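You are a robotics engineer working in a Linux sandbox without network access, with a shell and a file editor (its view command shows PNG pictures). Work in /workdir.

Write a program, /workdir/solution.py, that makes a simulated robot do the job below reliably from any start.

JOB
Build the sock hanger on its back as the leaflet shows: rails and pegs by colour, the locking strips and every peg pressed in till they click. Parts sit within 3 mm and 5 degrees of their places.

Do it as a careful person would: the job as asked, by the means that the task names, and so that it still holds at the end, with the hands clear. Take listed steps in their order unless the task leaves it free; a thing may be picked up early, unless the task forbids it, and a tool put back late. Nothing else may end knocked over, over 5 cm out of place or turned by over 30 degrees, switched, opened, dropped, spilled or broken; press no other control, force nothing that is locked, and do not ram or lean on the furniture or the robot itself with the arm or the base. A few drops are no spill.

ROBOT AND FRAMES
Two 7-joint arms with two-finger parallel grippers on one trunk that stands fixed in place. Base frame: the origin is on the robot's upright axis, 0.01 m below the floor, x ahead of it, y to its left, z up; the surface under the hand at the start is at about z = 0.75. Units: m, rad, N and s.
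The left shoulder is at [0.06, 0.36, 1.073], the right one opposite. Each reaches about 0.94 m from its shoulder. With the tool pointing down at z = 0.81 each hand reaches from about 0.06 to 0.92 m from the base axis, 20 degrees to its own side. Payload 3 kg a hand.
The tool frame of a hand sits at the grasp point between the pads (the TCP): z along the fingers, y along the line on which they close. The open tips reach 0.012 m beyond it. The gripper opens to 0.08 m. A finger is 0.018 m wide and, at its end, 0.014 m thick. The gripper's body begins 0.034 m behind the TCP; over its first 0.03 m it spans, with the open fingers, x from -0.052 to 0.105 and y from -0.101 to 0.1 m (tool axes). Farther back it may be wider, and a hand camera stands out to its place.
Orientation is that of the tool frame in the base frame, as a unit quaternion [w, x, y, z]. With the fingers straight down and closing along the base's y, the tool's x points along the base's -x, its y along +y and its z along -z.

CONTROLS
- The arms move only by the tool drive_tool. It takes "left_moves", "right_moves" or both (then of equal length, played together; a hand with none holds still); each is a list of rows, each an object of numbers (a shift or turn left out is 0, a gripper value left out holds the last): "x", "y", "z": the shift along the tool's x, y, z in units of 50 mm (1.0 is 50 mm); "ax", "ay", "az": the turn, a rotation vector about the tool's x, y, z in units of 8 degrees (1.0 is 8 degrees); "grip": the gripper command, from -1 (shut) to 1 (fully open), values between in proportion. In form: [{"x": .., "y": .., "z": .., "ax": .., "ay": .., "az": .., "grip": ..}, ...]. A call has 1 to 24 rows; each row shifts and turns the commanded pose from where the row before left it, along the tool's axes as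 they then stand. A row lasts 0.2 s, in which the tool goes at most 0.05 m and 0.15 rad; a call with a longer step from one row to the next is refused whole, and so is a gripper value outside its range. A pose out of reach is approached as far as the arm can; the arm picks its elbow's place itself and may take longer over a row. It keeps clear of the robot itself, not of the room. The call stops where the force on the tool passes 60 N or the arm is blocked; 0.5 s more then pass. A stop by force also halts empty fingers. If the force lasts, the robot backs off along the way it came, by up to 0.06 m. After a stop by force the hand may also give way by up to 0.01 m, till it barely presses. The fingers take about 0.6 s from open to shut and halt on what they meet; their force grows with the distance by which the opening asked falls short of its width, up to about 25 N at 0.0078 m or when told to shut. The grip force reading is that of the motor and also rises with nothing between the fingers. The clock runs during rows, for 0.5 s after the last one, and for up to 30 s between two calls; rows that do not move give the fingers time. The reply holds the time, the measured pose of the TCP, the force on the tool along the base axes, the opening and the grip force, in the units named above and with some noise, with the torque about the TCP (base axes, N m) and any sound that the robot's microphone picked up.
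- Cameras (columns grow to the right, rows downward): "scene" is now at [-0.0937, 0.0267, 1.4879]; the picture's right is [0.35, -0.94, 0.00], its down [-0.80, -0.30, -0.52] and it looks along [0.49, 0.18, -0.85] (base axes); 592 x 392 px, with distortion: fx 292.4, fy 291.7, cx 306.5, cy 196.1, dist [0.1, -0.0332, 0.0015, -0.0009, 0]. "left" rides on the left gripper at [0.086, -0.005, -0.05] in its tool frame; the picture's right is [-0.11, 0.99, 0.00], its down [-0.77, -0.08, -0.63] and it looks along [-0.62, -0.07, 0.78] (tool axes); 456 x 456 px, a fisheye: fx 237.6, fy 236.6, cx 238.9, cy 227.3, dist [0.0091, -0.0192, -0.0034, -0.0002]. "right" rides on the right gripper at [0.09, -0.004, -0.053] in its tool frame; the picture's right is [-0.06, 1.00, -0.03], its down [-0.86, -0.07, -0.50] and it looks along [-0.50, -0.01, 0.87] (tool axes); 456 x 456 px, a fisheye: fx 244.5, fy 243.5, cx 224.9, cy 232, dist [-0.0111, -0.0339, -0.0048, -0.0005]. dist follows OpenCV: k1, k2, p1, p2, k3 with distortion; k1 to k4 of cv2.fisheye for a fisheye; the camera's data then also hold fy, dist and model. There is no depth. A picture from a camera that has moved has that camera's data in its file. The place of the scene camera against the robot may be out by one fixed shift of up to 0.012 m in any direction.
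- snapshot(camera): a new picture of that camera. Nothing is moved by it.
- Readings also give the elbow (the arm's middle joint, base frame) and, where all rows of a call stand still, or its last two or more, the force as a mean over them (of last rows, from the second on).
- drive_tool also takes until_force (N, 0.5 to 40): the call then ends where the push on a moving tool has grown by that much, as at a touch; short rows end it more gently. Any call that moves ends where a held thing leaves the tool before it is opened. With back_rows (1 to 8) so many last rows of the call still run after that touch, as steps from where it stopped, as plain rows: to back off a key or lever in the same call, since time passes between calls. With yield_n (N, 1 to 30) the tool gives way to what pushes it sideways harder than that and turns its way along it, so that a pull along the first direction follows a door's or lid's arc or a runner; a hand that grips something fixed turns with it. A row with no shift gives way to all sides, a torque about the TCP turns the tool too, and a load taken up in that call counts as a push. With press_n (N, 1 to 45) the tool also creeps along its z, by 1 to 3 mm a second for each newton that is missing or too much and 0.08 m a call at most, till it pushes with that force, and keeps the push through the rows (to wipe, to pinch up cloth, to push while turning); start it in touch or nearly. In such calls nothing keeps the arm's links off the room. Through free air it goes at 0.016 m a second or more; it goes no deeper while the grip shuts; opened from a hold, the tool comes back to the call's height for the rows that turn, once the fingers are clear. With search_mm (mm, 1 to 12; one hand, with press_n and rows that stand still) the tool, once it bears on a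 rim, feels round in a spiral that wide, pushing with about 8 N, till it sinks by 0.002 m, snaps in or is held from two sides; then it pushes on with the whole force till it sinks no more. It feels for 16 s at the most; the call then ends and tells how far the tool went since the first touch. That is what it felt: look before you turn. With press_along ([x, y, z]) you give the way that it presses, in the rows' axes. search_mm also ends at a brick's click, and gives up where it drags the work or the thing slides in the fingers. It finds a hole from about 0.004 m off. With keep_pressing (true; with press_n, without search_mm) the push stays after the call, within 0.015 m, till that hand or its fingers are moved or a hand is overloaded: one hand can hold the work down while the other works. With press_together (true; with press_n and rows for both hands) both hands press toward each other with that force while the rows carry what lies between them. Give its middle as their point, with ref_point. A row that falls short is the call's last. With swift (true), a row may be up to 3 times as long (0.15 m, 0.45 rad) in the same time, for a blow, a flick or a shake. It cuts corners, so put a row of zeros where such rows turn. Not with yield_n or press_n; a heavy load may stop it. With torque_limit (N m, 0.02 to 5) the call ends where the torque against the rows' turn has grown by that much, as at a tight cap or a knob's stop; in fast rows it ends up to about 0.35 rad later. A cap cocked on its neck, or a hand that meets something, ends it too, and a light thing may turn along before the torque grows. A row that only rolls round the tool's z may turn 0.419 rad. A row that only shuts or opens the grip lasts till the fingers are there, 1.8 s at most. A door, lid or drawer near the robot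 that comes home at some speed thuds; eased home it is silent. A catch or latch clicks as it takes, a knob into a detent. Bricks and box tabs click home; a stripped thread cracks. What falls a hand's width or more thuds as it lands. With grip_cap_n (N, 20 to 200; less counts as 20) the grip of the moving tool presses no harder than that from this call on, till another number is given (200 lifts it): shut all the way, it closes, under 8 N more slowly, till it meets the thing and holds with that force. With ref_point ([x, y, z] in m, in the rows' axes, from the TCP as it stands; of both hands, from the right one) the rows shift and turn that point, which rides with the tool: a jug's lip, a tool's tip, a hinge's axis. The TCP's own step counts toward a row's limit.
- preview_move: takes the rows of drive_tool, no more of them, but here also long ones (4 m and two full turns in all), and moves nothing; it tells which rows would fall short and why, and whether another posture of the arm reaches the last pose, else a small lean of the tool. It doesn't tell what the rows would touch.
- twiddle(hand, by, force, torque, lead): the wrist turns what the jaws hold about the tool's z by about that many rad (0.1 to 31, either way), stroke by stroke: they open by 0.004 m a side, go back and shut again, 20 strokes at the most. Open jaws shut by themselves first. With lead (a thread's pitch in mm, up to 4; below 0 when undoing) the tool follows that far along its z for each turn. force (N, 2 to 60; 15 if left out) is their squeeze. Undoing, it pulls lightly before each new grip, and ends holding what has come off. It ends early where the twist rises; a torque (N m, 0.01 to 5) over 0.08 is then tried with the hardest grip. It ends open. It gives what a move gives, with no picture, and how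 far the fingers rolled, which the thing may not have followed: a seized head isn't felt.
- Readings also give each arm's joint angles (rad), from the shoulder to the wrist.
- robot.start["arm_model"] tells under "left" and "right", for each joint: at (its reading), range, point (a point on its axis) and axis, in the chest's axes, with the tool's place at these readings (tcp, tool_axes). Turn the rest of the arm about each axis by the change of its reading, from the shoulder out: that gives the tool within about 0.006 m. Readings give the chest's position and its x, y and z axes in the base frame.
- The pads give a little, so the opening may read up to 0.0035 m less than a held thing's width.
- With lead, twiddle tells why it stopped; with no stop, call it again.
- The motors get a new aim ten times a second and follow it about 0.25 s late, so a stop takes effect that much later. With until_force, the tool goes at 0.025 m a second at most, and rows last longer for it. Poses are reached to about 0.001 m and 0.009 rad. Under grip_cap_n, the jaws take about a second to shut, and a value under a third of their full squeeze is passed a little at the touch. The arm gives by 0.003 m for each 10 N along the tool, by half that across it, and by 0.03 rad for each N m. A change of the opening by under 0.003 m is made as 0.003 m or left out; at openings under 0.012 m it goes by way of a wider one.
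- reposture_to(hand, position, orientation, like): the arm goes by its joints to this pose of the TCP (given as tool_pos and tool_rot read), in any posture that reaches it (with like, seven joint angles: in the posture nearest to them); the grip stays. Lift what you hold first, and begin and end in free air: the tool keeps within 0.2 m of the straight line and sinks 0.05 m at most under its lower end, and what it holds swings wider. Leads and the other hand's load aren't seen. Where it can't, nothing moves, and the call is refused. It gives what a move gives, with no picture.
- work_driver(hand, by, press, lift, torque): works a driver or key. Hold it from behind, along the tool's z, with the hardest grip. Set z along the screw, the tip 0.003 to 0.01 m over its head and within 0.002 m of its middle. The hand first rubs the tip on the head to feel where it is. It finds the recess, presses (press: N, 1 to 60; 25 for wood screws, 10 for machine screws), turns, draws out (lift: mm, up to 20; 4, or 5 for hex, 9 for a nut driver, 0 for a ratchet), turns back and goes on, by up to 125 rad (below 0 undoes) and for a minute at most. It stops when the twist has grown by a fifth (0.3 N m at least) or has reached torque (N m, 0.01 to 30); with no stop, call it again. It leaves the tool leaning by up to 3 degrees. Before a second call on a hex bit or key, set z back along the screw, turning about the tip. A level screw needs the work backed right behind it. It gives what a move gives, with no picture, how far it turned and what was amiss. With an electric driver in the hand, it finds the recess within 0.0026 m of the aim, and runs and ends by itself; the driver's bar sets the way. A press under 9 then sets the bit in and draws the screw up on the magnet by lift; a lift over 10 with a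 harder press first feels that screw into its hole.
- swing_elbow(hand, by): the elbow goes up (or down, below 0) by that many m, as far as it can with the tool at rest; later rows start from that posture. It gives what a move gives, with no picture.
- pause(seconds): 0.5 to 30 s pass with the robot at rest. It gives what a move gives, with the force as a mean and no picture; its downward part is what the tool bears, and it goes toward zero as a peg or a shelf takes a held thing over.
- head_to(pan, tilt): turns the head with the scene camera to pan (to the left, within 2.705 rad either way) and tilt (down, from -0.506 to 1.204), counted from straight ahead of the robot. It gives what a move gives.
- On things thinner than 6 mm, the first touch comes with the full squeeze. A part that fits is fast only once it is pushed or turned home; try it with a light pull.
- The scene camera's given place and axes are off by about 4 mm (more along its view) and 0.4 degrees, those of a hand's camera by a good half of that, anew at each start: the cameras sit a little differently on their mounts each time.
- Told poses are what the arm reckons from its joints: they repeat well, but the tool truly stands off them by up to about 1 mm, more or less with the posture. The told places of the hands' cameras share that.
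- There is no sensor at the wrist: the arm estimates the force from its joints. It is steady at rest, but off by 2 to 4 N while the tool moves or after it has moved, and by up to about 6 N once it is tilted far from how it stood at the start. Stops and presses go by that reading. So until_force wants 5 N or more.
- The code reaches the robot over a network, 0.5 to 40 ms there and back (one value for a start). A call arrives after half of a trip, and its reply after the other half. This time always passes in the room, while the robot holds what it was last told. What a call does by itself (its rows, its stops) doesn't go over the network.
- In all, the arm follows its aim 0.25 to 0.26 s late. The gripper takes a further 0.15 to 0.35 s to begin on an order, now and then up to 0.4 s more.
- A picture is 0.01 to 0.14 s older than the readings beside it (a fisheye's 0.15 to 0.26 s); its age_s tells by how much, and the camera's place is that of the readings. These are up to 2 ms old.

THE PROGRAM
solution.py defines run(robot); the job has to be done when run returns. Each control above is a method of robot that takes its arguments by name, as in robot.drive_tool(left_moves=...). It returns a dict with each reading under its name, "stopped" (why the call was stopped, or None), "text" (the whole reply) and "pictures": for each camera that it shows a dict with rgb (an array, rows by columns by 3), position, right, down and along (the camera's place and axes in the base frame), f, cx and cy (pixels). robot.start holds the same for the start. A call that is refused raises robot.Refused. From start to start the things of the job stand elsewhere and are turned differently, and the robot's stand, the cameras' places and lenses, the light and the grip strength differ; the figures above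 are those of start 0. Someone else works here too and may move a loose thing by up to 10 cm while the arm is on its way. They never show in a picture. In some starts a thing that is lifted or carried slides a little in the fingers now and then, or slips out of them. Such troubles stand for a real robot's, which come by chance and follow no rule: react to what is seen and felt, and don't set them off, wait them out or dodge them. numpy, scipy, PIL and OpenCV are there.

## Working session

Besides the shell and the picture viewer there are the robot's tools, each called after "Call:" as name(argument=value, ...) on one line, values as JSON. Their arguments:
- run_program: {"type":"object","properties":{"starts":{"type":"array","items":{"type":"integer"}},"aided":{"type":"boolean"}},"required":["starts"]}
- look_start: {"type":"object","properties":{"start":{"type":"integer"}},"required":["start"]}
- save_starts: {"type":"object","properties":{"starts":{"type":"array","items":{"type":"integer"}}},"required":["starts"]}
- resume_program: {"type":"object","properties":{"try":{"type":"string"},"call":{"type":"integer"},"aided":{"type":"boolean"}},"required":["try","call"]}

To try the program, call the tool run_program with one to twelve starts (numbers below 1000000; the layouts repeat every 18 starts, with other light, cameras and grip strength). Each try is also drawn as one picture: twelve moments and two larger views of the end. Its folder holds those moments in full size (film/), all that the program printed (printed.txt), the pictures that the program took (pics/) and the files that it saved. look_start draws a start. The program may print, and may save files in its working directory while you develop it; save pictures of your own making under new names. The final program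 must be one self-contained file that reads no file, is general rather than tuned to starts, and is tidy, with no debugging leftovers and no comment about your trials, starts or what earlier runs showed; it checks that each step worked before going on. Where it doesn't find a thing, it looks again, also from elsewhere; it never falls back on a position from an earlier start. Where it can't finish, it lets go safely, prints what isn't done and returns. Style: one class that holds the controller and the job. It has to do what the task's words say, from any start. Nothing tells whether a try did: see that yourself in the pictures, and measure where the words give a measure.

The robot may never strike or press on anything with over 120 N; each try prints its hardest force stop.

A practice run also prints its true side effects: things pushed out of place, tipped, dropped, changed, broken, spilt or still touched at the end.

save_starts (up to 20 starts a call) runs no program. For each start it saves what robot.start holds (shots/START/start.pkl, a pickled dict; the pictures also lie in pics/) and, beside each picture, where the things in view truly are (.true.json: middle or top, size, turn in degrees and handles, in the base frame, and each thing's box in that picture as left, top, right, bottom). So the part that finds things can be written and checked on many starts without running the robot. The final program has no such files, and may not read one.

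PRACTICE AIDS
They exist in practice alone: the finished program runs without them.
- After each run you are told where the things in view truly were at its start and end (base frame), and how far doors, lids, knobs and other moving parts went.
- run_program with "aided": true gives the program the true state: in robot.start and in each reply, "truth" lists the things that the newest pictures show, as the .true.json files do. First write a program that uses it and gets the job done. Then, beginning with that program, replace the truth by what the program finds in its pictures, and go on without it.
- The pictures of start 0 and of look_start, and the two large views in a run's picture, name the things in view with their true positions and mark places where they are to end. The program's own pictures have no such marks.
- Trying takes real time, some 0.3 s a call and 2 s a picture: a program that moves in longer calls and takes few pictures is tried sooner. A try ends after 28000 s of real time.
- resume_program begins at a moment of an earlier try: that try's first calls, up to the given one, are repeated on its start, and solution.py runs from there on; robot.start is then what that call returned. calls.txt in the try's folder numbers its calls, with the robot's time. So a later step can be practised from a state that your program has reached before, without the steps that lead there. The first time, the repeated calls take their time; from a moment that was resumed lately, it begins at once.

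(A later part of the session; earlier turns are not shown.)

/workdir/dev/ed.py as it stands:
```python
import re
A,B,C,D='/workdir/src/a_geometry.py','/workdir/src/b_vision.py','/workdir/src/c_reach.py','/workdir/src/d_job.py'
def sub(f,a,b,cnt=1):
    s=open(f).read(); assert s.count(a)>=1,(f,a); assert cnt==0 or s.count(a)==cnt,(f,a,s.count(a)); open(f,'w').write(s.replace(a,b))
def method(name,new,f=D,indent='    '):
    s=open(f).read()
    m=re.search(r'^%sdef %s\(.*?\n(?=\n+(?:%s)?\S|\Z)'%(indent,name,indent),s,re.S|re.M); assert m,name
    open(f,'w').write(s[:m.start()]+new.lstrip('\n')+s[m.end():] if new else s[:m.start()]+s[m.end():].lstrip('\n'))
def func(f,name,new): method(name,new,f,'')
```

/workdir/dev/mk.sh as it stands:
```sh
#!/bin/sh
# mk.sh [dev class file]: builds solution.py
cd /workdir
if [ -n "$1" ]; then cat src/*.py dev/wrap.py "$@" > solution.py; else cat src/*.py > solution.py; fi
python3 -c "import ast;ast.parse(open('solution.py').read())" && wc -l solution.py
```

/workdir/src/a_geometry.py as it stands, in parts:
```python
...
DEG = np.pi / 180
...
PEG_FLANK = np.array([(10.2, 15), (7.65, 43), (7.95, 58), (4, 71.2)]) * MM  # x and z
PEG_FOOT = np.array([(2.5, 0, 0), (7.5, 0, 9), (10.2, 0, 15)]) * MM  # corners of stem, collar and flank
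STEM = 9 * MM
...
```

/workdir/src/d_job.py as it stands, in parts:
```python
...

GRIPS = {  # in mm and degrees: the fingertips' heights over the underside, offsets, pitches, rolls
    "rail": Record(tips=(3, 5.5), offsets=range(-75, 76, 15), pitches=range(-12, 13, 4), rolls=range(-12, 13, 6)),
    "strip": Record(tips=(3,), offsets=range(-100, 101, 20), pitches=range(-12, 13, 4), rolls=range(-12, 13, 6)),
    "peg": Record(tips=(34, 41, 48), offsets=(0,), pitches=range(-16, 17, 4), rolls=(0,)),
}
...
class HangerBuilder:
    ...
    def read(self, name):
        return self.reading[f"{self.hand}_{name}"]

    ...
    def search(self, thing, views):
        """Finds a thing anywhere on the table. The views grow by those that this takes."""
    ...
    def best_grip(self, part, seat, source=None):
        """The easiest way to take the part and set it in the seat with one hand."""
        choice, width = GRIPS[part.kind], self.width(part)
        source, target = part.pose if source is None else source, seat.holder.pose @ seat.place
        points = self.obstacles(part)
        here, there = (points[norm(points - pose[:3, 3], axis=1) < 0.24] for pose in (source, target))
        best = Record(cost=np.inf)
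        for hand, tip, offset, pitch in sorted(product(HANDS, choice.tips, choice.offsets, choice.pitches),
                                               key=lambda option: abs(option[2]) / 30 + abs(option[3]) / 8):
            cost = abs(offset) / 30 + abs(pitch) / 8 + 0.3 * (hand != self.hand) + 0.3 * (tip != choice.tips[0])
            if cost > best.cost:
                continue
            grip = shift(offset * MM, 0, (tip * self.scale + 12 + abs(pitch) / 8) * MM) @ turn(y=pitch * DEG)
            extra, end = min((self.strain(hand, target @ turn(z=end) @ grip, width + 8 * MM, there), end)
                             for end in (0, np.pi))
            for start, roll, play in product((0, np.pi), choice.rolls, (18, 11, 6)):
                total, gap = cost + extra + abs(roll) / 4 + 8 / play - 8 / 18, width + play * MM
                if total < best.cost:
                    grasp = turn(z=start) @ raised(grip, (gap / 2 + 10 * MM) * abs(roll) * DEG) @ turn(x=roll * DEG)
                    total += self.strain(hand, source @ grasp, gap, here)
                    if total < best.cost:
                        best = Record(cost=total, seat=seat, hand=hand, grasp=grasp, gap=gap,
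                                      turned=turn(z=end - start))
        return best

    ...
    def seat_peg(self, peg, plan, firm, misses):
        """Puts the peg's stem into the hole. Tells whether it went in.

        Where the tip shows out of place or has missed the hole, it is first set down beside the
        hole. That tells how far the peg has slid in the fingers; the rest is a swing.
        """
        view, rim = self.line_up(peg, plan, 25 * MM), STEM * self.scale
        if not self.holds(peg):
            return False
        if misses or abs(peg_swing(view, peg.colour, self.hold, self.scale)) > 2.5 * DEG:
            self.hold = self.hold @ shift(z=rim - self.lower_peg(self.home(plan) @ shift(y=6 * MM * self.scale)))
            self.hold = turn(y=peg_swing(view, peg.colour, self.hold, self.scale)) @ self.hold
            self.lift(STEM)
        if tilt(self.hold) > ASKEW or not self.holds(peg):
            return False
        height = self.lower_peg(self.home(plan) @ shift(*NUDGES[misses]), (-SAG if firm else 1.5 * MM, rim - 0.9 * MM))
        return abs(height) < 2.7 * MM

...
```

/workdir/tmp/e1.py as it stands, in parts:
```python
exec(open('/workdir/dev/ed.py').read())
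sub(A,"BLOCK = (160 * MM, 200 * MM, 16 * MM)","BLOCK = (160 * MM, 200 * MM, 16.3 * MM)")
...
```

Call:
run_program(starts=[71], aided=true)

```text
start 71: the program ran to its end; ended at 672 s after 439 calls; force stops 0; side effects: none; picture: runs/023_start71/film.png
truly, at the start (base frame, m): hanger frame middle [0.508, -0.003, 0.756], turned -93.0 degrees; blue rail middle [0.368, 0.108, 0.749], turned -10.0 degrees; yellow rail middle [0.513, 0.476, 0.749], turned -138.0 degrees; green rail middle [0.578, 0.203, 0.749], turned -75.0 degrees; pink rail middle [0.659, -0.034, 0.749], turned 5.0 degrees; blue swivel peg middle [0.449, -0.295, 0.785], turned -104.0 degrees; blue swivel peg middle [0.43, -0.249, 0.785], turned -14.0 degrees; blue swivel peg middle [0.481, -0.228, 0.785], turned -113.0 degrees; yellow swivel peg middle [0.5, -0.274, 0.785], turned -47.0 degrees; yellow swivel peg middle [0.55, -0.253, 0.785], turned 2.0 degrees; yellow swivel peg middle [0.469, -0.341, 0.785], turned -153.0 degrees; green swivel peg middle [0.519, -0.32, 0.785], turned 124.0 degrees; green swivel peg middle [0.531, -0.207, 0.785], turned -102.0 degrees; green swivel peg middle [0.57, -0.299, 0.785], turned 43.0 degrees; pink swivel peg middle [0.589, -0.345, 0.785], turned -105.0 degrees; pink swivel peg middle [0.488, -0.387, 0.785], turned -114.0 degrees
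truly, at the end (base frame, m): hanger frame middle [0.502, -0.003, 0.756], turned -93.0 degrees; blue rail middle [0.508, 0.104, 0.757], turned 87.0 degrees; yellow rail middle [0.504, 0.033, 0.757], turned -93.0 degrees; green rail middle [0.5, -0.038, 0.757], turned -93.0 degrees; pink rail middle [0.496, -0.11, 0.757], turned 87.0 degrees; blue swivel peg middle [0.56, 0.102, 0.79], turned -93.0 degrees; blue swivel peg middle [0.508, 0.104, 0.79], turned 87.0 degrees; blue swivel peg middle [0.456, 0.107, 0.791], turned -93.0 degrees; yellow swivel peg middle [0.452, 0.036, 0.79], turned 86.0 degrees; yellow swivel peg middle [0.503, 0.033, 0.79], turned 86.0 degrees; yellow swivel peg middle [0.555, 0.03, 0.791], turned -93.0 degrees; green swivel peg middle [0.448, -0.036, 0.791], turned 87.0 degrees; green swivel peg middle [0.498, -0.038, 0.791], turned -92.0 degrees; green swivel peg middle [0.552, -0.041, 0.79], turned 87.0 degrees; pink swivel peg middle [0.548, -0.113, 0.791], turned -94.0 degrees; pink swivel peg middle [0.496, -0.11, 0.79], turned -93.0 degrees
s0.993 G37  gRl. yRl. bRl. pRlw. oSl! oSl! bP{kick@171 z1 t6}l..! bPl.! bPl! yPl.{slid@271 3 1 t2}! yPl.! yPr! gPr..! gP{kick@357 z-0 t5}r.! gPr! pPr! pPr! pPr! tilts 3,
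```

```bash
cd /workdir && cat > dev/sw.py <<'E'
import re,sys,glob,numpy as np
# swing measured vs truth, first-touch errors, heights
for d in sorted(glob.glob('/workdir/runs/'+sys.argv[1]+'*')):
    L=open(d+'/trace.txt').read().split('\n');out=[];sg=1;tb=None
    for l in L:
        m=re.match(r'-- take \w+ (\w+) .*?(left|right) \S+ \[(.*?)\]',l)
        if m: g=np.array(m[3].split(),float); sg=-1 if np.linalg.norm(g[3:])>90 else 1; out.append('\n' if len(sys.argv)>2 else '|'); out.append(m[2][0])
        m=re.search(r'true-believed \[(.*?)\] tilt (\d+)',l)
        if m: tb=np.array(m[1].split(),float)*(sg,sg,1),m[2]
        m=re.match(r'   swing (\S+)',l)
        if m: out.append('s%s(x%.1f t%s)'%(m[1],tb[0][0],tb[1]))
        m=re.match(r'   pushed .* (\S+) (True|False) first touch \[(.*?)\]',l)
        if m: out.append('[%s]>%s%s'%(' '.join(m[3].split()),m[1],'!' if m[2]=='True' else ''))
    print(d[-11:],' '.join(out))
E
python3 dev/sw.py 023 1; python3 dev/tr.py 023_start71 166 8 | cut -c1-140;  python3 dev/tr.py 023_start71 262 14 | grep -v " fit"| cut -c1-140
```

```text
023_start71 
 l [0.7 -0.7 -0.6]>-0.6 
 l [0.2 0.1 -0.1]>-0.3 
 l [0.7 -0.1 -0.5]>-0.7 
 l [-0.4 -0.7 -0.2]>-0.3 
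 l [0.4 -0.5 1.5]>-0.1! 
 l [0.1 0.5 1.2]>-0.3! 
 l s-1.0(x-3.9 t5) [0.6 -0.3 -0.1]>-0.2 s-1.2(x-3.7 t6) [0.4 -0.3 6.]>-0.5 s-0.9(x-4.3 t6) [0.7 -0.7 5.8]>-0.1! 
 l s-0.4(x0.3 t1) [-0.5 -0.2 0.5]>0.3 s-0.8(x0.4 t0) [0.6 -0.3 0.4]>0.4! 
 l s-0.2(x-0.3 t0) [-0.1 -0.5 7.7]>0.6! 
 l s0.3(x-2.5 t2) [0. -0.2 6.8]>0.3 s0.6(x-2.2 t1) [0.5 -0.7 7.1]>-1.9! 
 l s-0.7(x0.5 t1) [0.3 -0. 0.2]>0.1 s-1.4(x0.3 t1) [0.7 -0.8 6.1]>-0.7! 
 r s-0.3(x-0.5 t0) [0.7 -0.2 6.4]>1.2! 
 r s0.7(x-0.8 t0) [-0.2 0.5 0.1]>-0.0 s-0.1(x-0.5 t0) [0.3 -0. -0.1]>-0.2 s-0.4(x-0.3 t0) [-0. 0.6 1.9]>1.9! 
 r s0.2(x-4.7 t5) [-0.4 0.4 6.5]>0.3 s-1.1(x-4.2 t6) [0.2 0.8 1.]>1.0! 
 r s-0.9(x-1.3 t0) [0.5 0. 2.]>2.0! 
 r s-0.5(x-0.4 t0) [0.3 -0.4 4.]>0.8! 
 r s-0.4(x-0.7 t1) [-0. 0.1 3.6]>0.1! 
 r s-0.2(x-0.9 t0) [0.5 0.6 6.2]>-0.6!
166 l 14 481.5 -229.4 858.3 y -25.3 L0.3 0.2 F [2.7 1.6 -0.7] g28.1 0.1 
167 snapshot left #43 take blue peg 8
 fit wood block 13 v 1 at [508.5 -297.7 742.3] 22.8 d [-0.39 -0.02 0.4 0.08 -0.02 0.17] sup 0.92 share 0.97 n 124
168 l 2 479.7 -229.5 847.3 y -25.3 L-0.1 -0.1 F [0.9 1.4 0.2] g28.1 0.0 
169 l 1 uf12 479.9 -229.4 809.8 y -24.8 L-0.1 -0.0 F [0.2 2.6 0.6] g28.1 0.0 
170 l 1 {'grip_cap_n': 36} 479.7 -229.4 809.6 y -24.8 L0.0 -0.1 F [1.4 2.1 0.0] g11.9 34.3 
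171 l 3 479.7 -229.7 825.7 y -24.8 L-0.1 -0.1 F [0.4 0.7 -0.5] g11.9 34.2  | [4.3 0.2 0.8] t6/0.1
172 l 15 567.8 125.1 864.6 y -2.7 L0.3 0.2 F [-0.4 1.8 0.1] g11.9 34.1  | [3.9 -0.3 0.8] t5/0.5
173 snapshot left #44 line blue peg 8
 fit blue peg 1 v 1 at [567.6 125. 804.8] 177.5 d [0.02 0.7 -0. 0.48 0.02 0.58] sup 0.01 share 0.70 n 91
 fit white frame 7 v 1 at [509.3 -3.9 743.] -3.1 d [0.29 -0.03 0.52 -0.06 0.19 -0.05] sup 0.90 share 0.94 n 651
 fit blue rail 1 v 1 at [514.5 103.1 750.4] 177.1 d [-0.33 0.2 -0. 0. -0. 0.15] sup 0.93 share 0.97 n 107
 hold changed [0.02 0.7 -0. 0.48 0.02 0.58]
 swing -1.0
262 l 6 507.9 30.9 846.4 y -2.7 L0.1 0.2 F [0.4 0.7 1.9] g11.9 34.0  | [1.7 -0.9 0.] t2/0.3
263 l 2 uf7 508.5 30.4 822.2 y -3.3 L0.1 0.2 F [0.4 1.3 1.4] g11.9 34.4 STOP  | [2.3 -0.4 -0.8] t1/0.3
264 l 2 508.7 30.8 821.9 y -2.7 L-0.1 0.5 F [2.9 0.2 3.4] g11.9 34.6  | [2.4 -1.1 -0.5] t1/0.5
265 l 2 508.7 30.6 821.8 y -3.2 L-0.0 0.3 F [3.2 1.0 11.0] g11.9 34.3  | [2.4 -1.2 -0.4] t1/0.4
266 l 2 508.7 30.8 821.8 y -3.2 L-0.2 0.5 F [2.0 1.8 15.4] g11.9 34.5  | [2.4 -1.1 -0.4] t1/0.5
267 l 2 508.7 30.9 821.6 y -2.7 L-0.1 0.5 F [2.6 1.8 21.0] g11.9 34.4  | [2.4 -1. -0.2] t1/0.5
268 l 2 508.5 30.5 821.5 y -3.0 L0.3 0.4 F [3.9 2.2 25.5] g11.9 34.1  | [2.2 -1.2 -0.1] t2/0.5
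269 l 2 508.6 30.4 821.4 y -3.1 L0.2 0.3 F [2.6 2.6 30.0] g11.9 34.7  | [2.3 -0.3 0.] t2/0.4
270 l 2 508.8 30.9 821.7 y -3.0 L-0.1 0.5 F [4.1 1.8 36.1] g11.9 34.6  | [2.5 -1. -0.3] t2/0.5
271 l 2 507.0 32.6 813.2 y -3.0 L0.2 0.6 F [4.1 2.9 19.6] g11.9 34.6 {'heard': 'snap'} | [0.6 -0.2 1.2] t2/0.7
272 l 2 507.0 32.8 813.4 y -3.0 L-0.0 0.6 F [3.4 1.0 0.6] g11.9 34.0  | [0.6 -0.1 2.] t2/0.6
 pushed yellow peg 11 -1.9 True first touch [0.5 -0.7 7.1]
273 l 1 506.8 32.7 813.2 y -3.0 L-0.1 1.0 F [1.5 2.5 1.6] g20.0 0.1 
274 l 5 507.2 33.1 862.8 y -3.0 L-0.1 1.0 F [0.5 1.1 0.3] g20.0 0.1 
== yellow peg 7
-- take yellow peg 7 left 0.50 [0. 0. 59.66 0. 0. 180.] gap 29.9 to yellow rail [51.63 0. 4.57 0. 0. 0.]
275 l 23 499.1 -275.9 858.9 y -138.7 L0.1 0.1 F [0.8 1.5 0.2] g30.0 0.1 
```

```bash
cd /workdir && cat > tmp/e2.py <<'E'
exec(open('/workdir/dev/ed.py').read())
sub(A,"[(2.5, 0, 0), (7.5","[(2.2, 0, 0), (7.5")
sub(D,"tips=(3, 5.5)","tips={3: 0, 5.5: 0.3}")
sub(D,"tips=(3,)","tips={3: 0}")
sub(D,"tips=(34, 41, 48)","tips={34: 0, 41: 1.5, 48: 4}")
sub(D,"the fingertips' heights over the underside, offsets","the fingertips' heights over the underside with their costs, offsets")
sub(D,"0.3 * (tip != choice.tips[0])","choice.tips[tip]")
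sub(D,"self.scale)) > 2.5 * DEG:","self.scale)) > 2 * DEG:")
E
python3 tmp/e2.py; sh dev/mk.sh dev/x_log.py
```

```text
1339 solution.py
```

Call:
run_program(starts=[55,57,58,59,60,61,62,63], aided=true)

```text
start 55: the program ran to its end; ended at 966 s after 668 calls; force stops 0; side effects: none; picture: runs/024_start55/film.png
truly, at the start (base frame, m): hanger frame middle [0.561, 0.07, 0.763], turned -83.0 degrees; blue rail middle [0.7, 0.14, 0.756], turned -1.0 degrees; yellow rail middle [0.43, 0.105, 0.756], turned -176.0 degrees; green rail middle [0.667, 0.524, 0.756], turned -46.0 degrees; pink rail middle [0.57, 0.326, 0.756], turned -98.0 degrees; blue swivel peg middle [0.714, -0.176, 0.791], turned 82.0 degrees; blue swivel peg middle [0.6, -0.147, 0.791], turned -168.0 degrees; blue swivel peg middle [0.539, -0.223, 0.791], turned 63.0 degrees; yellow swivel peg middle [0.57, -0.185, 0.791], turned 65.0 degrees; yellow swivel peg middle [0.672, -0.143, 0.791], turned 117.0 degrees; yellow swivel peg middle [0.683, -0.214, 0.791], turned 147.0 degrees; green swivel peg middle [0.642, -0.181, 0.791], turned 86.0 degrees; green swivel peg middle [0.611, -0.219, 0.791], turned 176.0 degrees; green swivel peg middle [0.623, -0.29, 0.791], turned -58.0 degrees; pink swivel peg middle [0.63, -0.11, 0.791], turned -147.0 degrees; pink swivel peg middle [0.653, -0.252, 0.791], turned -165.0 degrees
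truly, at the end (base frame, m): hanger frame middle [0.563, 0.074, 0.763], turned -84.0 degrees; blue rail middle [0.552, 0.177, 0.764], turned 96.0 degrees; yellow rail middle [0.56, 0.108, 0.764], turned -84.0 degrees; green rail middle [0.567, 0.039, 0.764], turned -84.0 degrees; pink rail middle [0.574, -0.03, 0.764], turned -84.0 degrees; blue swivel peg middle [0.602, 0.183, 0.796], turned 96.0 degrees; blue swivel peg middle [0.552, 0.177, 0.796], turned -84.0 degrees; blue swivel peg middle [0.501, 0.172, 0.797], turned 96.0 degrees; yellow swivel peg middle [0.51, 0.102, 0.797], turned -83.0 degrees; yellow swivel peg middle [0.56, 0.108, 0.797], turned 95.0 degrees; yellow swivel peg middle [0.61, 0.114, 0.796], turned 96.0 degrees; green swivel peg middle [0.517, 0.034, 0.797], turned 98.0 degrees; green swivel peg middle [0.567, 0.039, 0.798], turned 97.0 degrees; green swivel peg middle [0.618, 0.045, 0.797], turned -83.0 degrees; pink swivel peg middle [0.525, -0.036, 0.797], turned -84.0 degrees; pink swivel peg middle [0.575, -0.03, 0.797], turned -83.0 degrees
s0.969 G37  gRl. yRl. bRl. pRlw. oSl! oSl<OUT@143>(LOST@144)l! bPl.! bPr! bPrs-4f1.2s-2! yP{kick@246 z1 t6}rs-3f1.6^8.2@263f0.4s-2^8.4@281f0.3^8.7@299f-0.0s7.! yPrs-2f0.0s-2.s-4f1.1s-3^8.3@368f0.1^8.7@385f-0.1^8.3@401f0.2! yPr! gP{kick@446 z0 t3}rs-3f0.5s-2^9.1@463f-0.1^8.4@481f0.1^8.6@499f0.0..! gPr.! gPrs-3f-0.0s-3! pPr..! pPr! pPrs-2f0.6! tilts 2,2,

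start 57: the program ran to its end; ended at 718 s after 501 calls; force stops 0; side effects: none; picture: runs/024_start57/film.png
truly, at the start (base frame, m): hanger frame middle [0.477, 0.004, 0.754], turned 88.0 degrees; blue rail middle [0.501, 0.206, 0.747], turned -81.0 degrees; yellow rail middle [0.436, 0.292, 0.747], turned -95.0 degrees; green rail middle [0.48, 0.38, 0.747], turned -102.0 degrees; pink rail middle [0.625, -0.015, 0.747], turned -7.0 degrees; blue swivel peg middle [0.566, -0.378, 0.781], turned 137.0 degrees; blue swivel peg middle [0.492, -0.247, 0.781], turned 106.0 degrees; blue swivel peg middle [0.609, -0.323, 0.781], turned -129.0 degrees; yellow swivel peg middle [0.499, -0.293, 0.781], turned -44.0 degrees; yellow swivel peg middle [0.601, -0.276, 0.781], turned -82.0 degrees; yellow swivel peg middle [0.55, -0.285, 0.781], turned 77.0 degrees; green swivel peg middle [0.558, -0.331, 0.781], turned -81.0 degrees; green swivel peg middle [0.617, -0.369, 0.781], turned 107.0 degrees; green swivel peg middle [0.543, -0.239, 0.781], turned 61.0 degrees; pink swivel peg middle [0.594, -0.23, 0.781], turned 71.0 degrees; pink swivel peg middle [0.507, -0.34, 0.781], turned -132.0 degrees
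truly, at the end (base frame, m): hanger frame middle [0.473, 0.0, 0.754], turned 88.0 degrees; blue rail middle [0.469, -0.101, 0.755], turned -92.0 degrees; yellow rail middle [0.472, -0.033, 0.755], turned -92.0 degrees; green rail middle [0.475, 0.033, 0.755], turned -92.0 degrees; pink rail middle [0.476, 0.102, 0.755], turned 88.0 degrees; blue swivel peg middle [0.42, -0.099, 0.786], turned 88.0 degrees; blue swivel peg middle [0.469, -0.101, 0.786], turned 88.0 degrees; blue swivel peg middle [0.517, -0.103, 0.786], turned -92.0 degrees; yellow swivel peg middle [0.423, -0.032, 0.787], turned -93.0 degrees; yellow swivel peg middle [0.472, -0.033, 0.786], turned -93.0 degrees; yellow swivel peg middle [0.521, -0.035, 0.786], turned 86.0 degrees; green swivel peg middle [0.426, 0.035, 0.786], turned -93.0 degrees; green swivel peg middle [0.475, 0.033, 0.786], turned 87.0 degrees; green swivel peg middle [0.524, 0.031, 0.786], turned 87.0 degrees; pink swivel peg middle [0.525, 0.1, 0.786], turned 87.0 degrees; pink swivel peg middle [0.477, 0.102, 0.786], turned -92.0 degrees
s0.937 G26  yRl. gRl. bRl. pRl. oS(search orange strip 1@124)?l! oSl! bPr! bPr! bPr! yPrs-7f1.4s-6^7.9@244f0.6s8! yPr.! yPr! gPr..! gPr.! gPr! pPr..! pPrs-2f2.0.! pPr! tilts

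start 58: the program ran to its end; ended at 904 s after 652 calls; force stops 0; side effects: the hand isn't clear of sa pink peg2; picture: runs/024_start58/film.png
truly, at the start (base frame, m): hanger frame middle [0.512, -0.148, 0.747], turned -109.0 degrees; blue rail middle [0.538, 0.12, 0.74], turned -113.0 degrees; yellow rail middle [0.663, 0.331, 0.74], turned -74.0 degrees; green rail middle [0.646, -0.009, 0.74], turned 75.0 degrees; pink rail middle [0.55, 0.195, 0.74], turned 66.0 degrees; blue swivel peg middle [0.474, -0.432, 0.775], turned -124.0 degrees; blue swivel peg middle [0.483, -0.361, 0.775], turned -28.0 degrees; blue swivel peg middle [0.465, -0.503, 0.775], turned -1.0 degrees; yellow swivel peg middle [0.514, -0.405, 0.775], turned 140.0 degrees; yellow swivel peg middle [0.365, -0.444, 0.775], turned 111.0 degrees; yellow swivel peg middle [0.435, -0.46, 0.775], turned 14.0 degrees; green swivel peg middle [0.444, -0.389, 0.775], turned -114.0 degrees; green swivel peg middle [0.544, -0.448, 0.775], turned 139.0 degrees; green swivel peg middle [0.404, -0.416, 0.775], turned 12.0 degrees; pink swivel peg middle [0.425, -0.531, 0.775], turned -73.0 degrees; pink swivel peg middle [0.505, -0.476, 0.775], turned 121.0 degrees
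truly, at the end (base frame, m): hanger frame middle [0.51, -0.149, 0.747], turned -108.0 degrees; blue rail middle [0.542, -0.05, 0.748], turned -108.0 degrees; yellow rail middle [0.521, -0.116, 0.748], turned -108.0 degrees; green rail middle [0.499, -0.182, 0.748], turned 72.0 degrees; pink rail middle [0.477, -0.248, 0.748], turned 72.0 degrees; blue swivel peg middle [0.495, -0.034, 0.78], turned -109.0 degrees; blue swivel peg middle [0.543, -0.05, 0.78], turned -108.0 degrees; blue swivel peg middle [0.59, -0.065, 0.78], turned 72.0 degrees; yellow swivel peg middle [0.473, -0.1, 0.78], turned 72.0 degrees; yellow swivel peg middle [0.521, -0.116, 0.78], turned 72.0 degrees; yellow swivel peg middle [0.568, -0.132, 0.78], turned 71.0 degrees; green swivel peg middle [0.547, -0.198, 0.78], turned -108.0 degrees; green swivel peg middle [0.499, -0.182, 0.78], turned 72.0 degrees; green swivel peg middle [0.452, -0.167, 0.78], turned 72.0 degrees; pink swivel peg middle [0.525, -0.263, 0.78], turned -108.0 degrees; pink swivel peg middle [0.478, -0.248, 0.78], turned 72.0 degrees
s0.962 G35  yR(search yellow rail@50)?l. gRl. bRlw. pRl. oSl! oSr! bPrs-4f1.4s-2.! bPr! bPr! yPr..! yPr.! yPr! gPr..! gPr! gPr! pPr.! pPr! pP???????????????????????? tilts 
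^^^^^
  File "solution.py", line 1177, in install
    raise RuntimeError(f"the {part.name} won't go home")
RuntimeError: the pink peg 5 won't go home

start 59: the program ran to its end; ended at 730 s after 469 calls; force stops 0; side effects: none; picture: runs/024_start59/film.png
truly, at the start (base frame, m): hanger frame middle [0.538, 0.103, 0.763], turned -98.0 degrees; blue rail middle [0.477, 0.45, 0.756], turned -105.0 degrees; yellow rail middle [0.402, 0.266, 0.756], turned -4.0 degrees; green rail middle [0.747, 0.138, 0.756], turned 2.0 degrees; pink rail middle [0.591, 0.315, 0.756], turned -103.0 degrees; blue swivel peg middle [0.597, -0.19, 0.792], turned -88.0 degrees; blue swivel peg middle [0.647, -0.294, 0.792], turned -150.0 degrees; blue swivel peg middle [0.542, -0.187, 0.792], turned 43.0 degrees; yellow swivel peg middle [0.536, -0.288, 0.792], turned 99.0 degrees; yellow swivel peg middle [0.539, -0.237, 0.792], turned -48.0 degrees; yellow swivel peg middle [0.591, -0.291, 0.792], turned 95.0 degrees; green swivel peg middle [0.594, -0.24, 0.792], turned 11.0 degrees; green swivel peg middle [0.652, -0.193, 0.792], turned 2.0 degrees; green swivel peg middle [0.544, -0.137, 0.792], turned 39.0 degrees; pink swivel peg middle [0.655, -0.143, 0.792], turned -18.0 degrees; pink swivel peg middle [0.6, -0.14, 0.792], turned -5.0 degrees
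truly, at the end (base frame, m): hanger frame middle [0.531, 0.107, 0.763], turned -98.0 degrees; blue rail middle [0.547, 0.214, 0.764], turned -98.0 degrees; yellow rail middle [0.536, 0.143, 0.764], turned 82.0 degrees; green rail middle [0.526, 0.071, 0.764], turned 82.0 degrees; pink rail middle [0.516, -0.001, 0.764], turned -98.0 degrees; blue swivel peg middle [0.495, 0.222, 0.798], turned -98.0 degrees; blue swivel peg middle [0.547, 0.214, 0.798], turned -99.0 degrees; blue swivel peg middle [0.599, 0.207, 0.799], turned 81.0 degrees; yellow swivel peg middle [0.588, 0.135, 0.798], turned -100.0 degrees; yellow swivel peg middle [0.536, 0.143, 0.799], turned -100.0 degrees; yellow swivel peg middle [0.484, 0.15, 0.798], turned 81.0 degrees; green swivel peg middle [0.578, 0.063, 0.798], turned -98.0 degrees; green swivel peg middle [0.526, 0.071, 0.798], turned -99.0 degrees; green swivel peg middle [0.474, 0.078, 0.798], turned 82.0 degrees; pink swivel peg middle [0.462, 0.006, 0.798], turned -99.0 degrees; pink swivel peg middle [0.516, -0.001, 0.798], turned -99.0 degrees
s1.004 G38  yRl. bRl. pRl. gR{kick@107 z1 t7}lww(h 1 -0 p-7)w. oSlw! oSl! bPl! bPr.! bPr! yPr.! yPr.! yPr! gPr! gPr.! gPr! pPr! pPr.s2f1.7s5! pPr! tilts 3,

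start 60: the program ran to its end; ended at 639 s after 398 calls; force stops 5, the hardest at 74 N; side effects: none; picture: runs/024_start60/film.png
truly, at the start (base frame, m): hanger frame middle [0.491, 0.119, 0.764], turned -84.0 degrees; blue rail middle [0.514, 0.431, 0.757], turned -90.0 degrees; yellow rail middle [0.653, 0.047, 0.757], turned -12.0 degrees; green rail middle [0.61, 0.541, 0.757], turned -65.0 degrees; pink rail middle [0.338, 0.134, 0.757], turned 2.0 degrees; blue swivel peg middle [0.504, -0.199, 0.794], turned 37.0 degrees; blue swivel peg middle [0.392, -0.157, 0.794], turned -97.0 degrees; blue swivel peg middle [0.479, -0.082, 0.794], turned -67.0 degrees; yellow swivel peg middle [0.582, -0.201, 0.794], turned -44.0 degrees; yellow swivel peg middle [0.548, -0.161, 0.794], turned 31.0 degrees; yellow swivel peg middle [0.46, -0.237, 0.794], turned -146.0 degrees; green swivel peg middle [0.426, -0.197, 0.794], turned 16.0 degrees; green swivel peg middle [0.495, -0.276, 0.794], turned 124.0 degrees; green swivel peg middle [0.538, -0.239, 0.794], turned -97.0 degrees; pink swivel peg middle [0.513, -0.122, 0.794], turned -64.0 degrees; pink swivel peg middle [0.436, -0.12, 0.794], turned 112.0 degrees
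truly, at the end (base frame, m): hanger frame middle [0.496, 0.12, 0.764], turned -83.0 degrees; blue rail middle [0.482, 0.231, 0.765], turned -83.0 degrees; yellow rail middle [0.49, 0.157, 0.765], turned 97.0 degrees; green rail middle [0.5, 0.082, 0.765], turned -83.0 degrees; pink rail middle [0.509, 0.008, 0.765], turned 97.0 degrees; blue swivel peg middle [0.428, 0.225, 0.8], turned 97.0 degrees; blue swivel peg middle [0.482, 0.231, 0.8], turned -83.0 degrees; blue swivel peg middle [0.536, 0.238, 0.8], turned -83.0 degrees; yellow swivel peg middle [0.544, 0.164, 0.8], turned 97.0 degrees; yellow swivel peg middle [0.49, 0.157, 0.8], turned 97.0 degrees; yellow swivel peg middle [0.436, 0.151, 0.8], turned -82.0 degrees; green swivel peg middle [0.426, -0.197, 0.794], turned 16.0 degrees; green swivel peg middle [0.495, -0.276, 0.794], turned 124.0 degrees; green swivel peg middle [0.611, -0.259, 0.757], turned 66.0 degrees; pink swivel peg middle [0.514, -0.122, 0.794], turned -64.0 degrees; pink swivel peg middle [0.436, -0.12, 0.794], turned 112.0 degrees
s1.044 G37  gRlw. yRlw. bRlw. pRl. oSl! oSl(h -1 -3 p-0)! bPl.! bPl.! bPl! yPl..! yPl.! yPl! gPl<OUT@340>(LOST@341)??????? tilts 91,
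ion.py", line 735, in travel
    raise RuntimeError(f"the {self.hand} arm was stopped on its way")
RuntimeError: the right arm was stopped on its way

start 61: the program ran to its end; ended at 899 s after 594 calls; force stops 0; side effects: none; picture: runs/024_start61/film.png
truly, at the start (base frame, m): hanger frame middle [0.63, 0.185, 0.759], turned -83.0 degrees; blue rail middle [0.502, 0.457, 0.753], turned -55.0 degrees; yellow rail middle [0.452, 0.148, 0.753], turned 11.0 degrees; green rail middle [0.68, 0.374, 0.753], turned -66.0 degrees; pink rail middle [0.481, 0.346, 0.753], turned -82.0 degrees; blue swivel peg middle [0.714, -0.077, 0.786], turned 40.0 degrees; blue swivel peg middle [0.709, -0.007, 0.786], turned -24.0 degrees; blue swivel peg middle [0.788, -0.135, 0.786], turned 177.0 degrees; yellow swivel peg middle [0.677, -0.048, 0.786], turned -50.0 degrees; yellow swivel peg middle [0.682, -0.117, 0.786], turned -141.0 degrees; yellow swivel peg middle [0.746, -0.036, 0.786], turned -12.0 degrees; green swivel peg middle [0.751, -0.106, 0.786], turned -124.0 degrees; green swivel peg middle [0.82, -0.094, 0.786], turned 5.0 degrees; green swivel peg middle [0.645, -0.088, 0.786], turned -74.0 degrees; pink swivel peg middle [0.756, -0.175, 0.786], turned 170.0 degrees; pink swivel peg middle [0.719, -0.146, 0.786], turned -158.0 degrees
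truly, at the end (base frame, m): hanger frame middle [0.627, 0.187, 0.759], turned -82.0 degrees; blue rail middle [0.614, 0.287, 0.76], turned -82.0 degrees; yellow rail middle [0.623, 0.22, 0.76], turned 98.0 degrees; green rail middle [0.632, 0.153, 0.76], turned -82.0 degrees; pink rail middle [0.641, 0.086, 0.76], turned -82.0 degrees; blue swivel peg middle [0.566, 0.28, 0.792], turned 97.0 degrees; blue swivel peg middle [0.614, 0.287, 0.793], turned 98.0 degrees; blue swivel peg middle [0.662, 0.293, 0.791], turned 96.0 degrees; yellow swivel peg middle [0.671, 0.226, 0.791], turned -83.0 degrees; yellow swivel peg middle [0.623, 0.22, 0.791], turned -82.0 degrees; yellow swivel peg middle [0.575, 0.213, 0.792], turned -84.0 degrees; green swivel peg middle [0.584, 0.147, 0.791], turned -82.0 degrees; green swivel peg middle [0.633, 0.153, 0.792], turned -82.0 degrees; green swivel peg middle [0.681, 0.16, 0.791], turned -82.0 degrees; pink swivel peg middle [0.591, 0.079, 0.792], turned 97.0 degrees; pink swivel peg middle [0.641, 0.086, 0.791], turned -81.0 degrees
s0.938 G35  gR(search green rail@52)?l. yRlw. bRl. pRl. oSl! oSl! bPl.^8.2@185f0.3.! bPl.s-3f0.5s-2! bPr^8.2@261f0.4.l! yPl.! yPls-3f0.6^8.4@351f0.0s3! yPrs-8f0.5s-8^8.1@398f0.2^8.2@416f0.3s8! gPr..l! gPr! gPr! pPr! pPr^7.7@543f1.0s4.! pPr! tilts 2,

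start 62: the program ran to its end; ended at 1303 s after 1000 calls; force stops 0; side effects: none; picture: runs/024_start62/film.png
truly, at the start (base frame, m): hanger frame middle [0.572, -0.08, 0.753], turned 78.0 degrees; blue rail middle [0.724, 0.249, 0.746], turned -120.0 degrees; yellow rail middle [0.589, 0.138, 0.746], turned -88.0 degrees; green rail middle [0.716, 0.392, 0.746], turned -157.0 degrees; pink rail middle [0.684, 0.218, 0.746], turned -120.0 degrees; blue swivel peg middle [0.544, -0.337, 0.781], turned -115.0 degrees; blue swivel peg middle [0.475, -0.426, 0.781], turned -90.0 degrees; blue swivel peg middle [0.591, -0.395, 0.781], turned -109.0 degrees; yellow swivel peg middle [0.552, -0.288, 0.781], turned -168.0 degrees; yellow swivel peg middle [0.583, -0.444, 0.781], turned -76.0 degrees; yellow swivel peg middle [0.598, -0.345, 0.781], turned 65.0 degrees; green swivel peg middle [0.537, -0.386, 0.781], turned -145.0 degrees; green swivel peg middle [0.606, -0.296, 0.781], turned -136.0 degrees; green swivel peg middle [0.498, -0.279, 0.781], turned -143.0 degrees; pink swivel peg middle [0.49, -0.328, 0.781], turned 129.0 degrees; pink swivel peg middle [0.483, -0.377, 0.781], turned 103.0 degrees
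truly, at the end (base frame, m): hanger frame middle [0.587, -0.082, 0.753], turned 78.0 degrees; blue rail middle [0.565, -0.187, 0.754], turned -102.0 degrees; yellow rail middle [0.579, -0.117, 0.754], turned -102.0 degrees; green rail middle [0.594, -0.047, 0.754], turned -102.0 degrees; pink rail middle [0.608, 0.023, 0.754], turned -102.0 degrees; blue swivel peg middle [0.515, -0.177, 0.788], turned -101.0 degrees; blue swivel peg middle [0.565, -0.187, 0.788], turned -102.0 degrees; blue swivel peg middle [0.616, -0.198, 0.788], turned -101.0 degrees; yellow swivel peg middle [0.529, -0.107, 0.787], turned 78.0 degrees; yellow swivel peg middle [0.579, -0.117, 0.787], turned 79.0 degrees; yellow swivel peg middle [0.63, -0.128, 0.788], turned 79.0 degrees; green swivel peg middle [0.545, -0.037, 0.787], turned 78.0 degrees; green swivel peg middle [0.595, -0.047, 0.787], turned -101.0 degrees; green swivel peg middle [0.645, -0.058, 0.787], turned -102.0 degrees; pink swivel peg middle [0.559, 0.033, 0.787], turned 78.0 degrees; pink swivel peg middle [0.608, 0.023, 0.787], turned 78.0 degrees
s0.992 G24  yRlw. gRlw. pRl. bRl[c9]{slid@120 1 4 t4}{slid@122 -1 -3 t0}w. oSl! oSl^-4.6@176(h -1 2 p-0)....l.(h -0 2 p-0)................l! bP{kick@623 z3 t1}rs-6f2.4s-4..! bPrs-4f0.5s-4! bPrs-4f0.2s-3! yPrs-3f0.4s-3.! yPrs-3f-0.1s-3^8.8@764f0.2! yPrs-3f-0.3s-4! gPrs-4f-0.3s-4^8.7@825f0.1.! gPrs-2f-0.3s-3! gPrs-4f-0.2s-4! pPrs-3f0.6s-3..! pPrs-2f0.5! pPr! tilts

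start 63: the program ran to its end; ended at 239 s after 98 calls; force stops 1, the hardest at 123 N; side effects: sa frame is still touched; picture: runs/024_start63/film.png
truly, at the start (base frame, m): hanger frame middle [0.519, -0.018, 0.761], turned -90.0 degrees; blue rail middle [0.484, 0.348, 0.755], turned 116.0 degrees; yellow rail middle [0.63, 0.428, 0.755], turned 93.0 degrees; green rail middle [0.546, 0.185, 0.755], turned 97.0 degrees; pink rail middle [0.674, -0.019, 0.755], turned -180.0 degrees; blue swivel peg middle [0.683, -0.347, 0.789], turned -14.0 degrees; blue swivel peg middle [0.51, -0.314, 0.789], turned -152.0 degrees; blue swivel peg middle [0.607, -0.418, 0.789], turned 17.0 degrees; yellow swivel peg middle [0.645, -0.382, 0.789], turned -132.0 degrees; yellow swivel peg middle [0.581, -0.313, 0.789], turned -94.0 degrees; yellow swivel peg middle [0.548, -0.279, 0.789], turned 22.0 degrees; green swivel peg middle [0.543, -0.349, 0.789], turned -110.0 degrees; green swivel peg middle [0.575, -0.383, 0.789], turned -26.0 degrees; green swivel peg middle [0.651, -0.312, 0.789], turned -51.0 degrees; pink swivel peg middle [0.586, -0.243, 0.789], turned -146.0 degrees; pink swivel peg middle [0.619, -0.278, 0.789], turned -44.0 degrees
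truly, at the end (base frame, m): hanger frame middle [0.523, -0.016, 0.761], turned -89.0 degrees; blue rail middle [0.484, 0.348, 0.755], turned 116.0 degrees; yellow rail middle [0.522, 0.018, 0.762], turned 91.0 degrees; green rail middle [0.523, -0.058, 0.771], turned -179.0 degrees; pink rail middle [0.674, -0.019, 0.755], turned -180.0 degrees; blue swivel peg middle [0.683, -0.347, 0.789], turned -14.0 degrees; blue swivel peg middle [0.51, -0.314, 0.789], turned -152.0 degrees; blue swivel peg middle [0.607, -0.418, 0.789], turned 17.0 degrees; yellow swivel peg middle [0.645, -0.382, 0.789], turned -132.0 degrees; yellow swivel peg middle [0.581, -0.313, 0.789], turned -94.0 degrees; yellow swivel peg middle [0.548, -0.279, 0.789], turned 22.0 degrees; green swivel peg middle [0.543, -0.349, 0.789], turned -110.0 degrees; green swivel peg middle [0.575, -0.383, 0.789], turned -26.0 degrees; green swivel peg middle [0.651, -0.312, 0.789], turned -51.0 degrees; pink swivel peg middle [0.586, -0.243, 0.789], turned -146.0 degrees; pink swivel peg middle [0.619, -0.278, 0.789], turned -44.0 degrees
s0.941 G37  yRl. gR{kick@73 z-16 t4}l(LOST@73){kick@86 z0 t10}l<OUT@87>(LOST@88) tilts 90,
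tion.py", line 735, in travel
    raise RuntimeError(f"the {self.hand} arm was stopped on its way")
RuntimeError: the left arm was stopped on its way
```

```bash
cd /workdir; python3 dev/tr.py 024_start63 "== green rail" 36 | grep -v " fit " | cut -c1-190; tail -n 22 runs/024_start63/trace.txt | grep "^  File" | cut -c20-
```

```text
== green rail
-- take green rail left 0.12 [0. 0. 14.82 0. 0. 0.] gap 33.1 to white frame [0. -33.89 7.53 0. 0. 0.]
68 l 10 546.1 185.3 813.4 y 6.9 L-0.0 -0.5 F [0.7 -1.1 -0.5] g33.4 0.1 
69 snapshot left #27 take green rail
70 l 2 545.7 183.7 800.5 y 6.3 L0.1 0.2 F [-0.3 -0.7 -0.8] g33.4 0.0 
71 l 1 uf12 545.9 185.0 763.8 y 6.8 L0.1 -0.4 F [1.6 -0.7 0.7] g33.4 0.1 
72 l 1 {'grip_cap_n': 36} 545.9 185.0 763.8 y 6.8 L0.1 -0.4 F [1.5 -0.7 0.8] g14.3 36.1 
73 l 3 546.3 184.8 779.6 y 6.7 L0.1 -0.3 F [1.6 -0.3 -2.2] g7.1 0.0  | [-0.4 0.4 -15.6] t4/0.2
-- LOST green rail
74 l 11 554.2 191.2 918.9 y 32.1 L-0.1 10.5 F [1.1 -0.5 0.3] g80.0 0.1 
75 snapshot left #28 lost green rail
76 l 14 556.1 180.8 919.0 y -19.8 L0.3 -0.3 F [1.1 -1.5 -0.2] g80.0 0.2 
77 snapshot left #29 lost green rail
78 l 14 549.3 175.1 918.4 y -71.5 L-0.4 10.2 F [0.8 -0.8 -1.2] g80.0 0.0 
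79 snapshot left #30 lost green rail
80 snapshot scene #31 lost green rail
-- take green rail left 0.12 [0. 0. 14.82 0. 0. 180.] gap 33.1 to white frame [0. -33.89 7.53 0. 0. 0.]
81 l 18 544.7 191.6 812.3 y 8.4 L-6.4 -0.6 F [1.0 -1.2 -1.0] g33.1 0.2 
82 snapshot left #32 take green rail
83 l 2 545.3 189.3 801.3 y 8.9 L-6.6 0.0 F [0.3 -0.6 -0.7] g33.1 0.1 
84 l 1 uf12 546.3 184.8 764.1 y 9.0 L-6.4 0.0 F [-0.2 -1.2 3.5] g33.1 0.0 
85 l 1 {'grip_cap_n': 36} 546.3 184.9 763.9 y 8.6 L-6.8 -0.3 F [0.3 -0.5 -0.4] g14.6 36.4 
86 l 3 546.6 185.0 780.1 y 8.6 L-6.7 -0.3 F [0.1 -1.1 -2.6] g14.6 36.3  | [-0.1 0.5 0.2] t10/6.5
87 l 12 520.5 -51.5 821.1 y 0.2 L0.2 -0.0 F [0.4 0.1 0.5] g1.8 0.0 STOP stopped in row 10 (left hand): the held thing left the tool 
88 snapshot left #33 line green rail
 hold changed [0. 0. 0. 0. 0. -0.]
-- LOST green rail
89 l 8 530.3 -48.6 919.0 y 10.3 L-0.1 10.3 F [1.8 0.5 0.5] g79.7 0.0 
90 snapshot left #34 lost green rail
91 l 14 528.7 -57.4 918.5 y -42.1 L-0.1 -0.0 F [1.4 -1.1 0.4] g79.7 0.1 
92 snapshot left #35 lost green rail
93 l 14 519.4 -61.6 919.2 y -93.4 L0.0 10.6 F [0.6 -1.0 -1.1] g79.7 0.0 
94 snapshot left #36 lost green rail
95 snapshot scene #37 lost green rail
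-- take green rail left 55.78 [60. -0. 22.73 -0. -18.82 179.01] gap 33.1 to white frame [0. -33.89 7.53 0. 0. 0.]
96 l 24 472.1 1.0 910.1 y -19.6 L-86.6 -21.9 F [-1.8 -3.8 -2.0] g34.7 0.0 
97 l 10 466.6 8.7 872.2 y -10.2 L-101.9 -8.6 F [-4.1 -4.3 0.0] g34.7 0.0 STOP stopped in row 6 (left hand): limit at 123 N 
98 snapshot scene #38 take green rail
Traceback (most recent call last):
 File "solution.py" line 1257 in run
 job.build()
 ~~~~~~~~~^^
 File "solution.py" line 1271 in build
 super().build()
 ~~~~~~~~~~~~~^^
 File "solution.py" line 1185 in build
 self.install(*min((choice for choice in choices if choice[1]) key=lambda choice: self.direct_plan(*choice).cost))
 ~~~~~~~~~~~~^^^^^^^^^^^^^^^^^^^^^^^^^^^^^^^^^^^^^^^^^^^^^^^^^^^^^^^^^^^^^^^^^^^^^^^^^^^^^^^^^^^^^^^^^^^^^^^^^^^^^^
 File "solution.py" line 1304 in install
 super().install(part seats)
 ~~~~~~~~~~~~~~~^^^^^^^^^^^^^
 File "solution.py" line 1149 in install
 if not self.take(part plan):
 ~~~~~~~~~^^^^^^^^^^^^
 File "solution.py" line 1307 in take
 r = super().take(part plan)
 File "solution.py" line 976 in take
 self.travel(part.pose @ plan.grasp @ shift(z=LOOK_HEIGHT) plan.gap)
 ~~~~~~~~~~~^^^^^^^^^^^^^^^^^^^^^^^^^^^^^^^^^^^^^^^^^^^^^^^^^^^^^^^^^
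 File "solution.py" line 735 in travel
 raise RuntimeError(f"the {self.hand} arm was stopped on its way")
RuntimeError: the left arm was stopped on its way


", line 1271, in build
", line 1185, in build
", line 1304, in install
", line 1149, in install
", line 1307, in take
", line 976, in take
", line 735, in travel
```

```bash
cd /workdir && python3 dev/tr.py 024_start58 "== pink peg 5" 9 | cut -c1-170; python3 dev/tr.py 024_start60 333 8 | grep -v " fit " | cut -c1-190
```

```text
== pink peg 5
-- take pink peg 5 right 0.42 [0. 0. 44.7 0. 0. 0.] gap 29.5 to pink rail [-50.01 0. 4.42 0. 0. 0.]
484 r 14 394.5 -488.5 835.5 y 46.5 L0.1 -0.0 F [0.6 1.6 -0.4] g29.6 0.1 
485 snapshot right #73 take pink peg 5
 fit wood block 2 v 1 at [454.8 -447.1 734.7] -55.2 d [-0.11 -0.1 0.83 -0.05 -0.13 0.1] sup 1.00 share 1.00 n 139
486 r 2 394.8 -488.7 823.5 y 46.4 L0.0 -0.3 F [0.9 0.0 0.3] g29.6 0.0 
487 r 1 uf12 396.3 -488.8 785.6 y 46.9 L0.0 -0.3 F [0.6 0.5 -0.7] g29.6 0.0 
488 r 1 {'grip_cap_n': 36} 396.2 -488.6 785.6 y 46.9 L-0.3 0.1 F [0.4 0.7 -1.6] g19.9 33.4 
489 r 1 396.2 -488.6 785.7 y 46.9 L-0.3 0.1 F [0.5 0.7 -1.6] g29.9 0.1 
490 r 2 395.2 -488.5 835.2 y 46.9 L0.3 0.1 F [1.2 1.7 -1.1] g29.9 0.0 
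-- take pink peg 5 right 0.42 [0. 0. 44.7 0. 0. 0.] gap 29.5 to pink rail [-50.01 0. 4.42 0. 0. 0.]
491 r 6 395.1 -488.9 835.9 y 46.5 L-0.1 -0.3 F [-0.9 0.5 1.3] g29.9 0.0 
492 snapshot right #74 take pink peg 5
 fit wood block 2 v 1 at [455.4 -447.8 734.5] -55.1 d [0.91 0.06 0.61 -0.04 -0.11 0.14] sup 0.98 share 0.99 n 141
333 l 24 538.3 -206.5 860.0 y -170.7 L-0.2 -0.1 F [-3.0 -0.4 -0.5] g30.4 0.1 
334 l 6 537.9 -238.8 855.4 y 174.0 L-0.2 -0.4 F [-0.2 -0.4 1.1] g30.4 0.1 
335 snapshot left #64 take green peg 5
336 l 2 538.6 -238.5 843.5 y 174.3 L-0.1 0.2 F [-1.2 0.1 1.1] g30.4 0.0 
337 l 1 uf12 538.3 -239.2 804.9 y 174.3 L-0.1 0.3 F [-0.9 -1.0 -0.8] g30.4 0.1 
338 l 1 {'grip_cap_n': 36} 538.8 -238.8 805.2 y 174.3 L-0.0 0.1 F [-0.8 -0.2 0.0] g12.6 36.1 
339 l 3 538.9 -238.4 820.3 y 174.3 L-0.0 0.1 F [-1.3 -0.2 0.1] g12.6 36.4  | [-0.2 -0.2 -0.1] t1/0.0
340 l 24 520.0 -173.3 895.4 y -148.7 L0.2 -0.3 F [-0.5 -0.8 -1.5] g0.0 0.0 STOP stopped in row 7 (left hand): the held thing left the tool 
```

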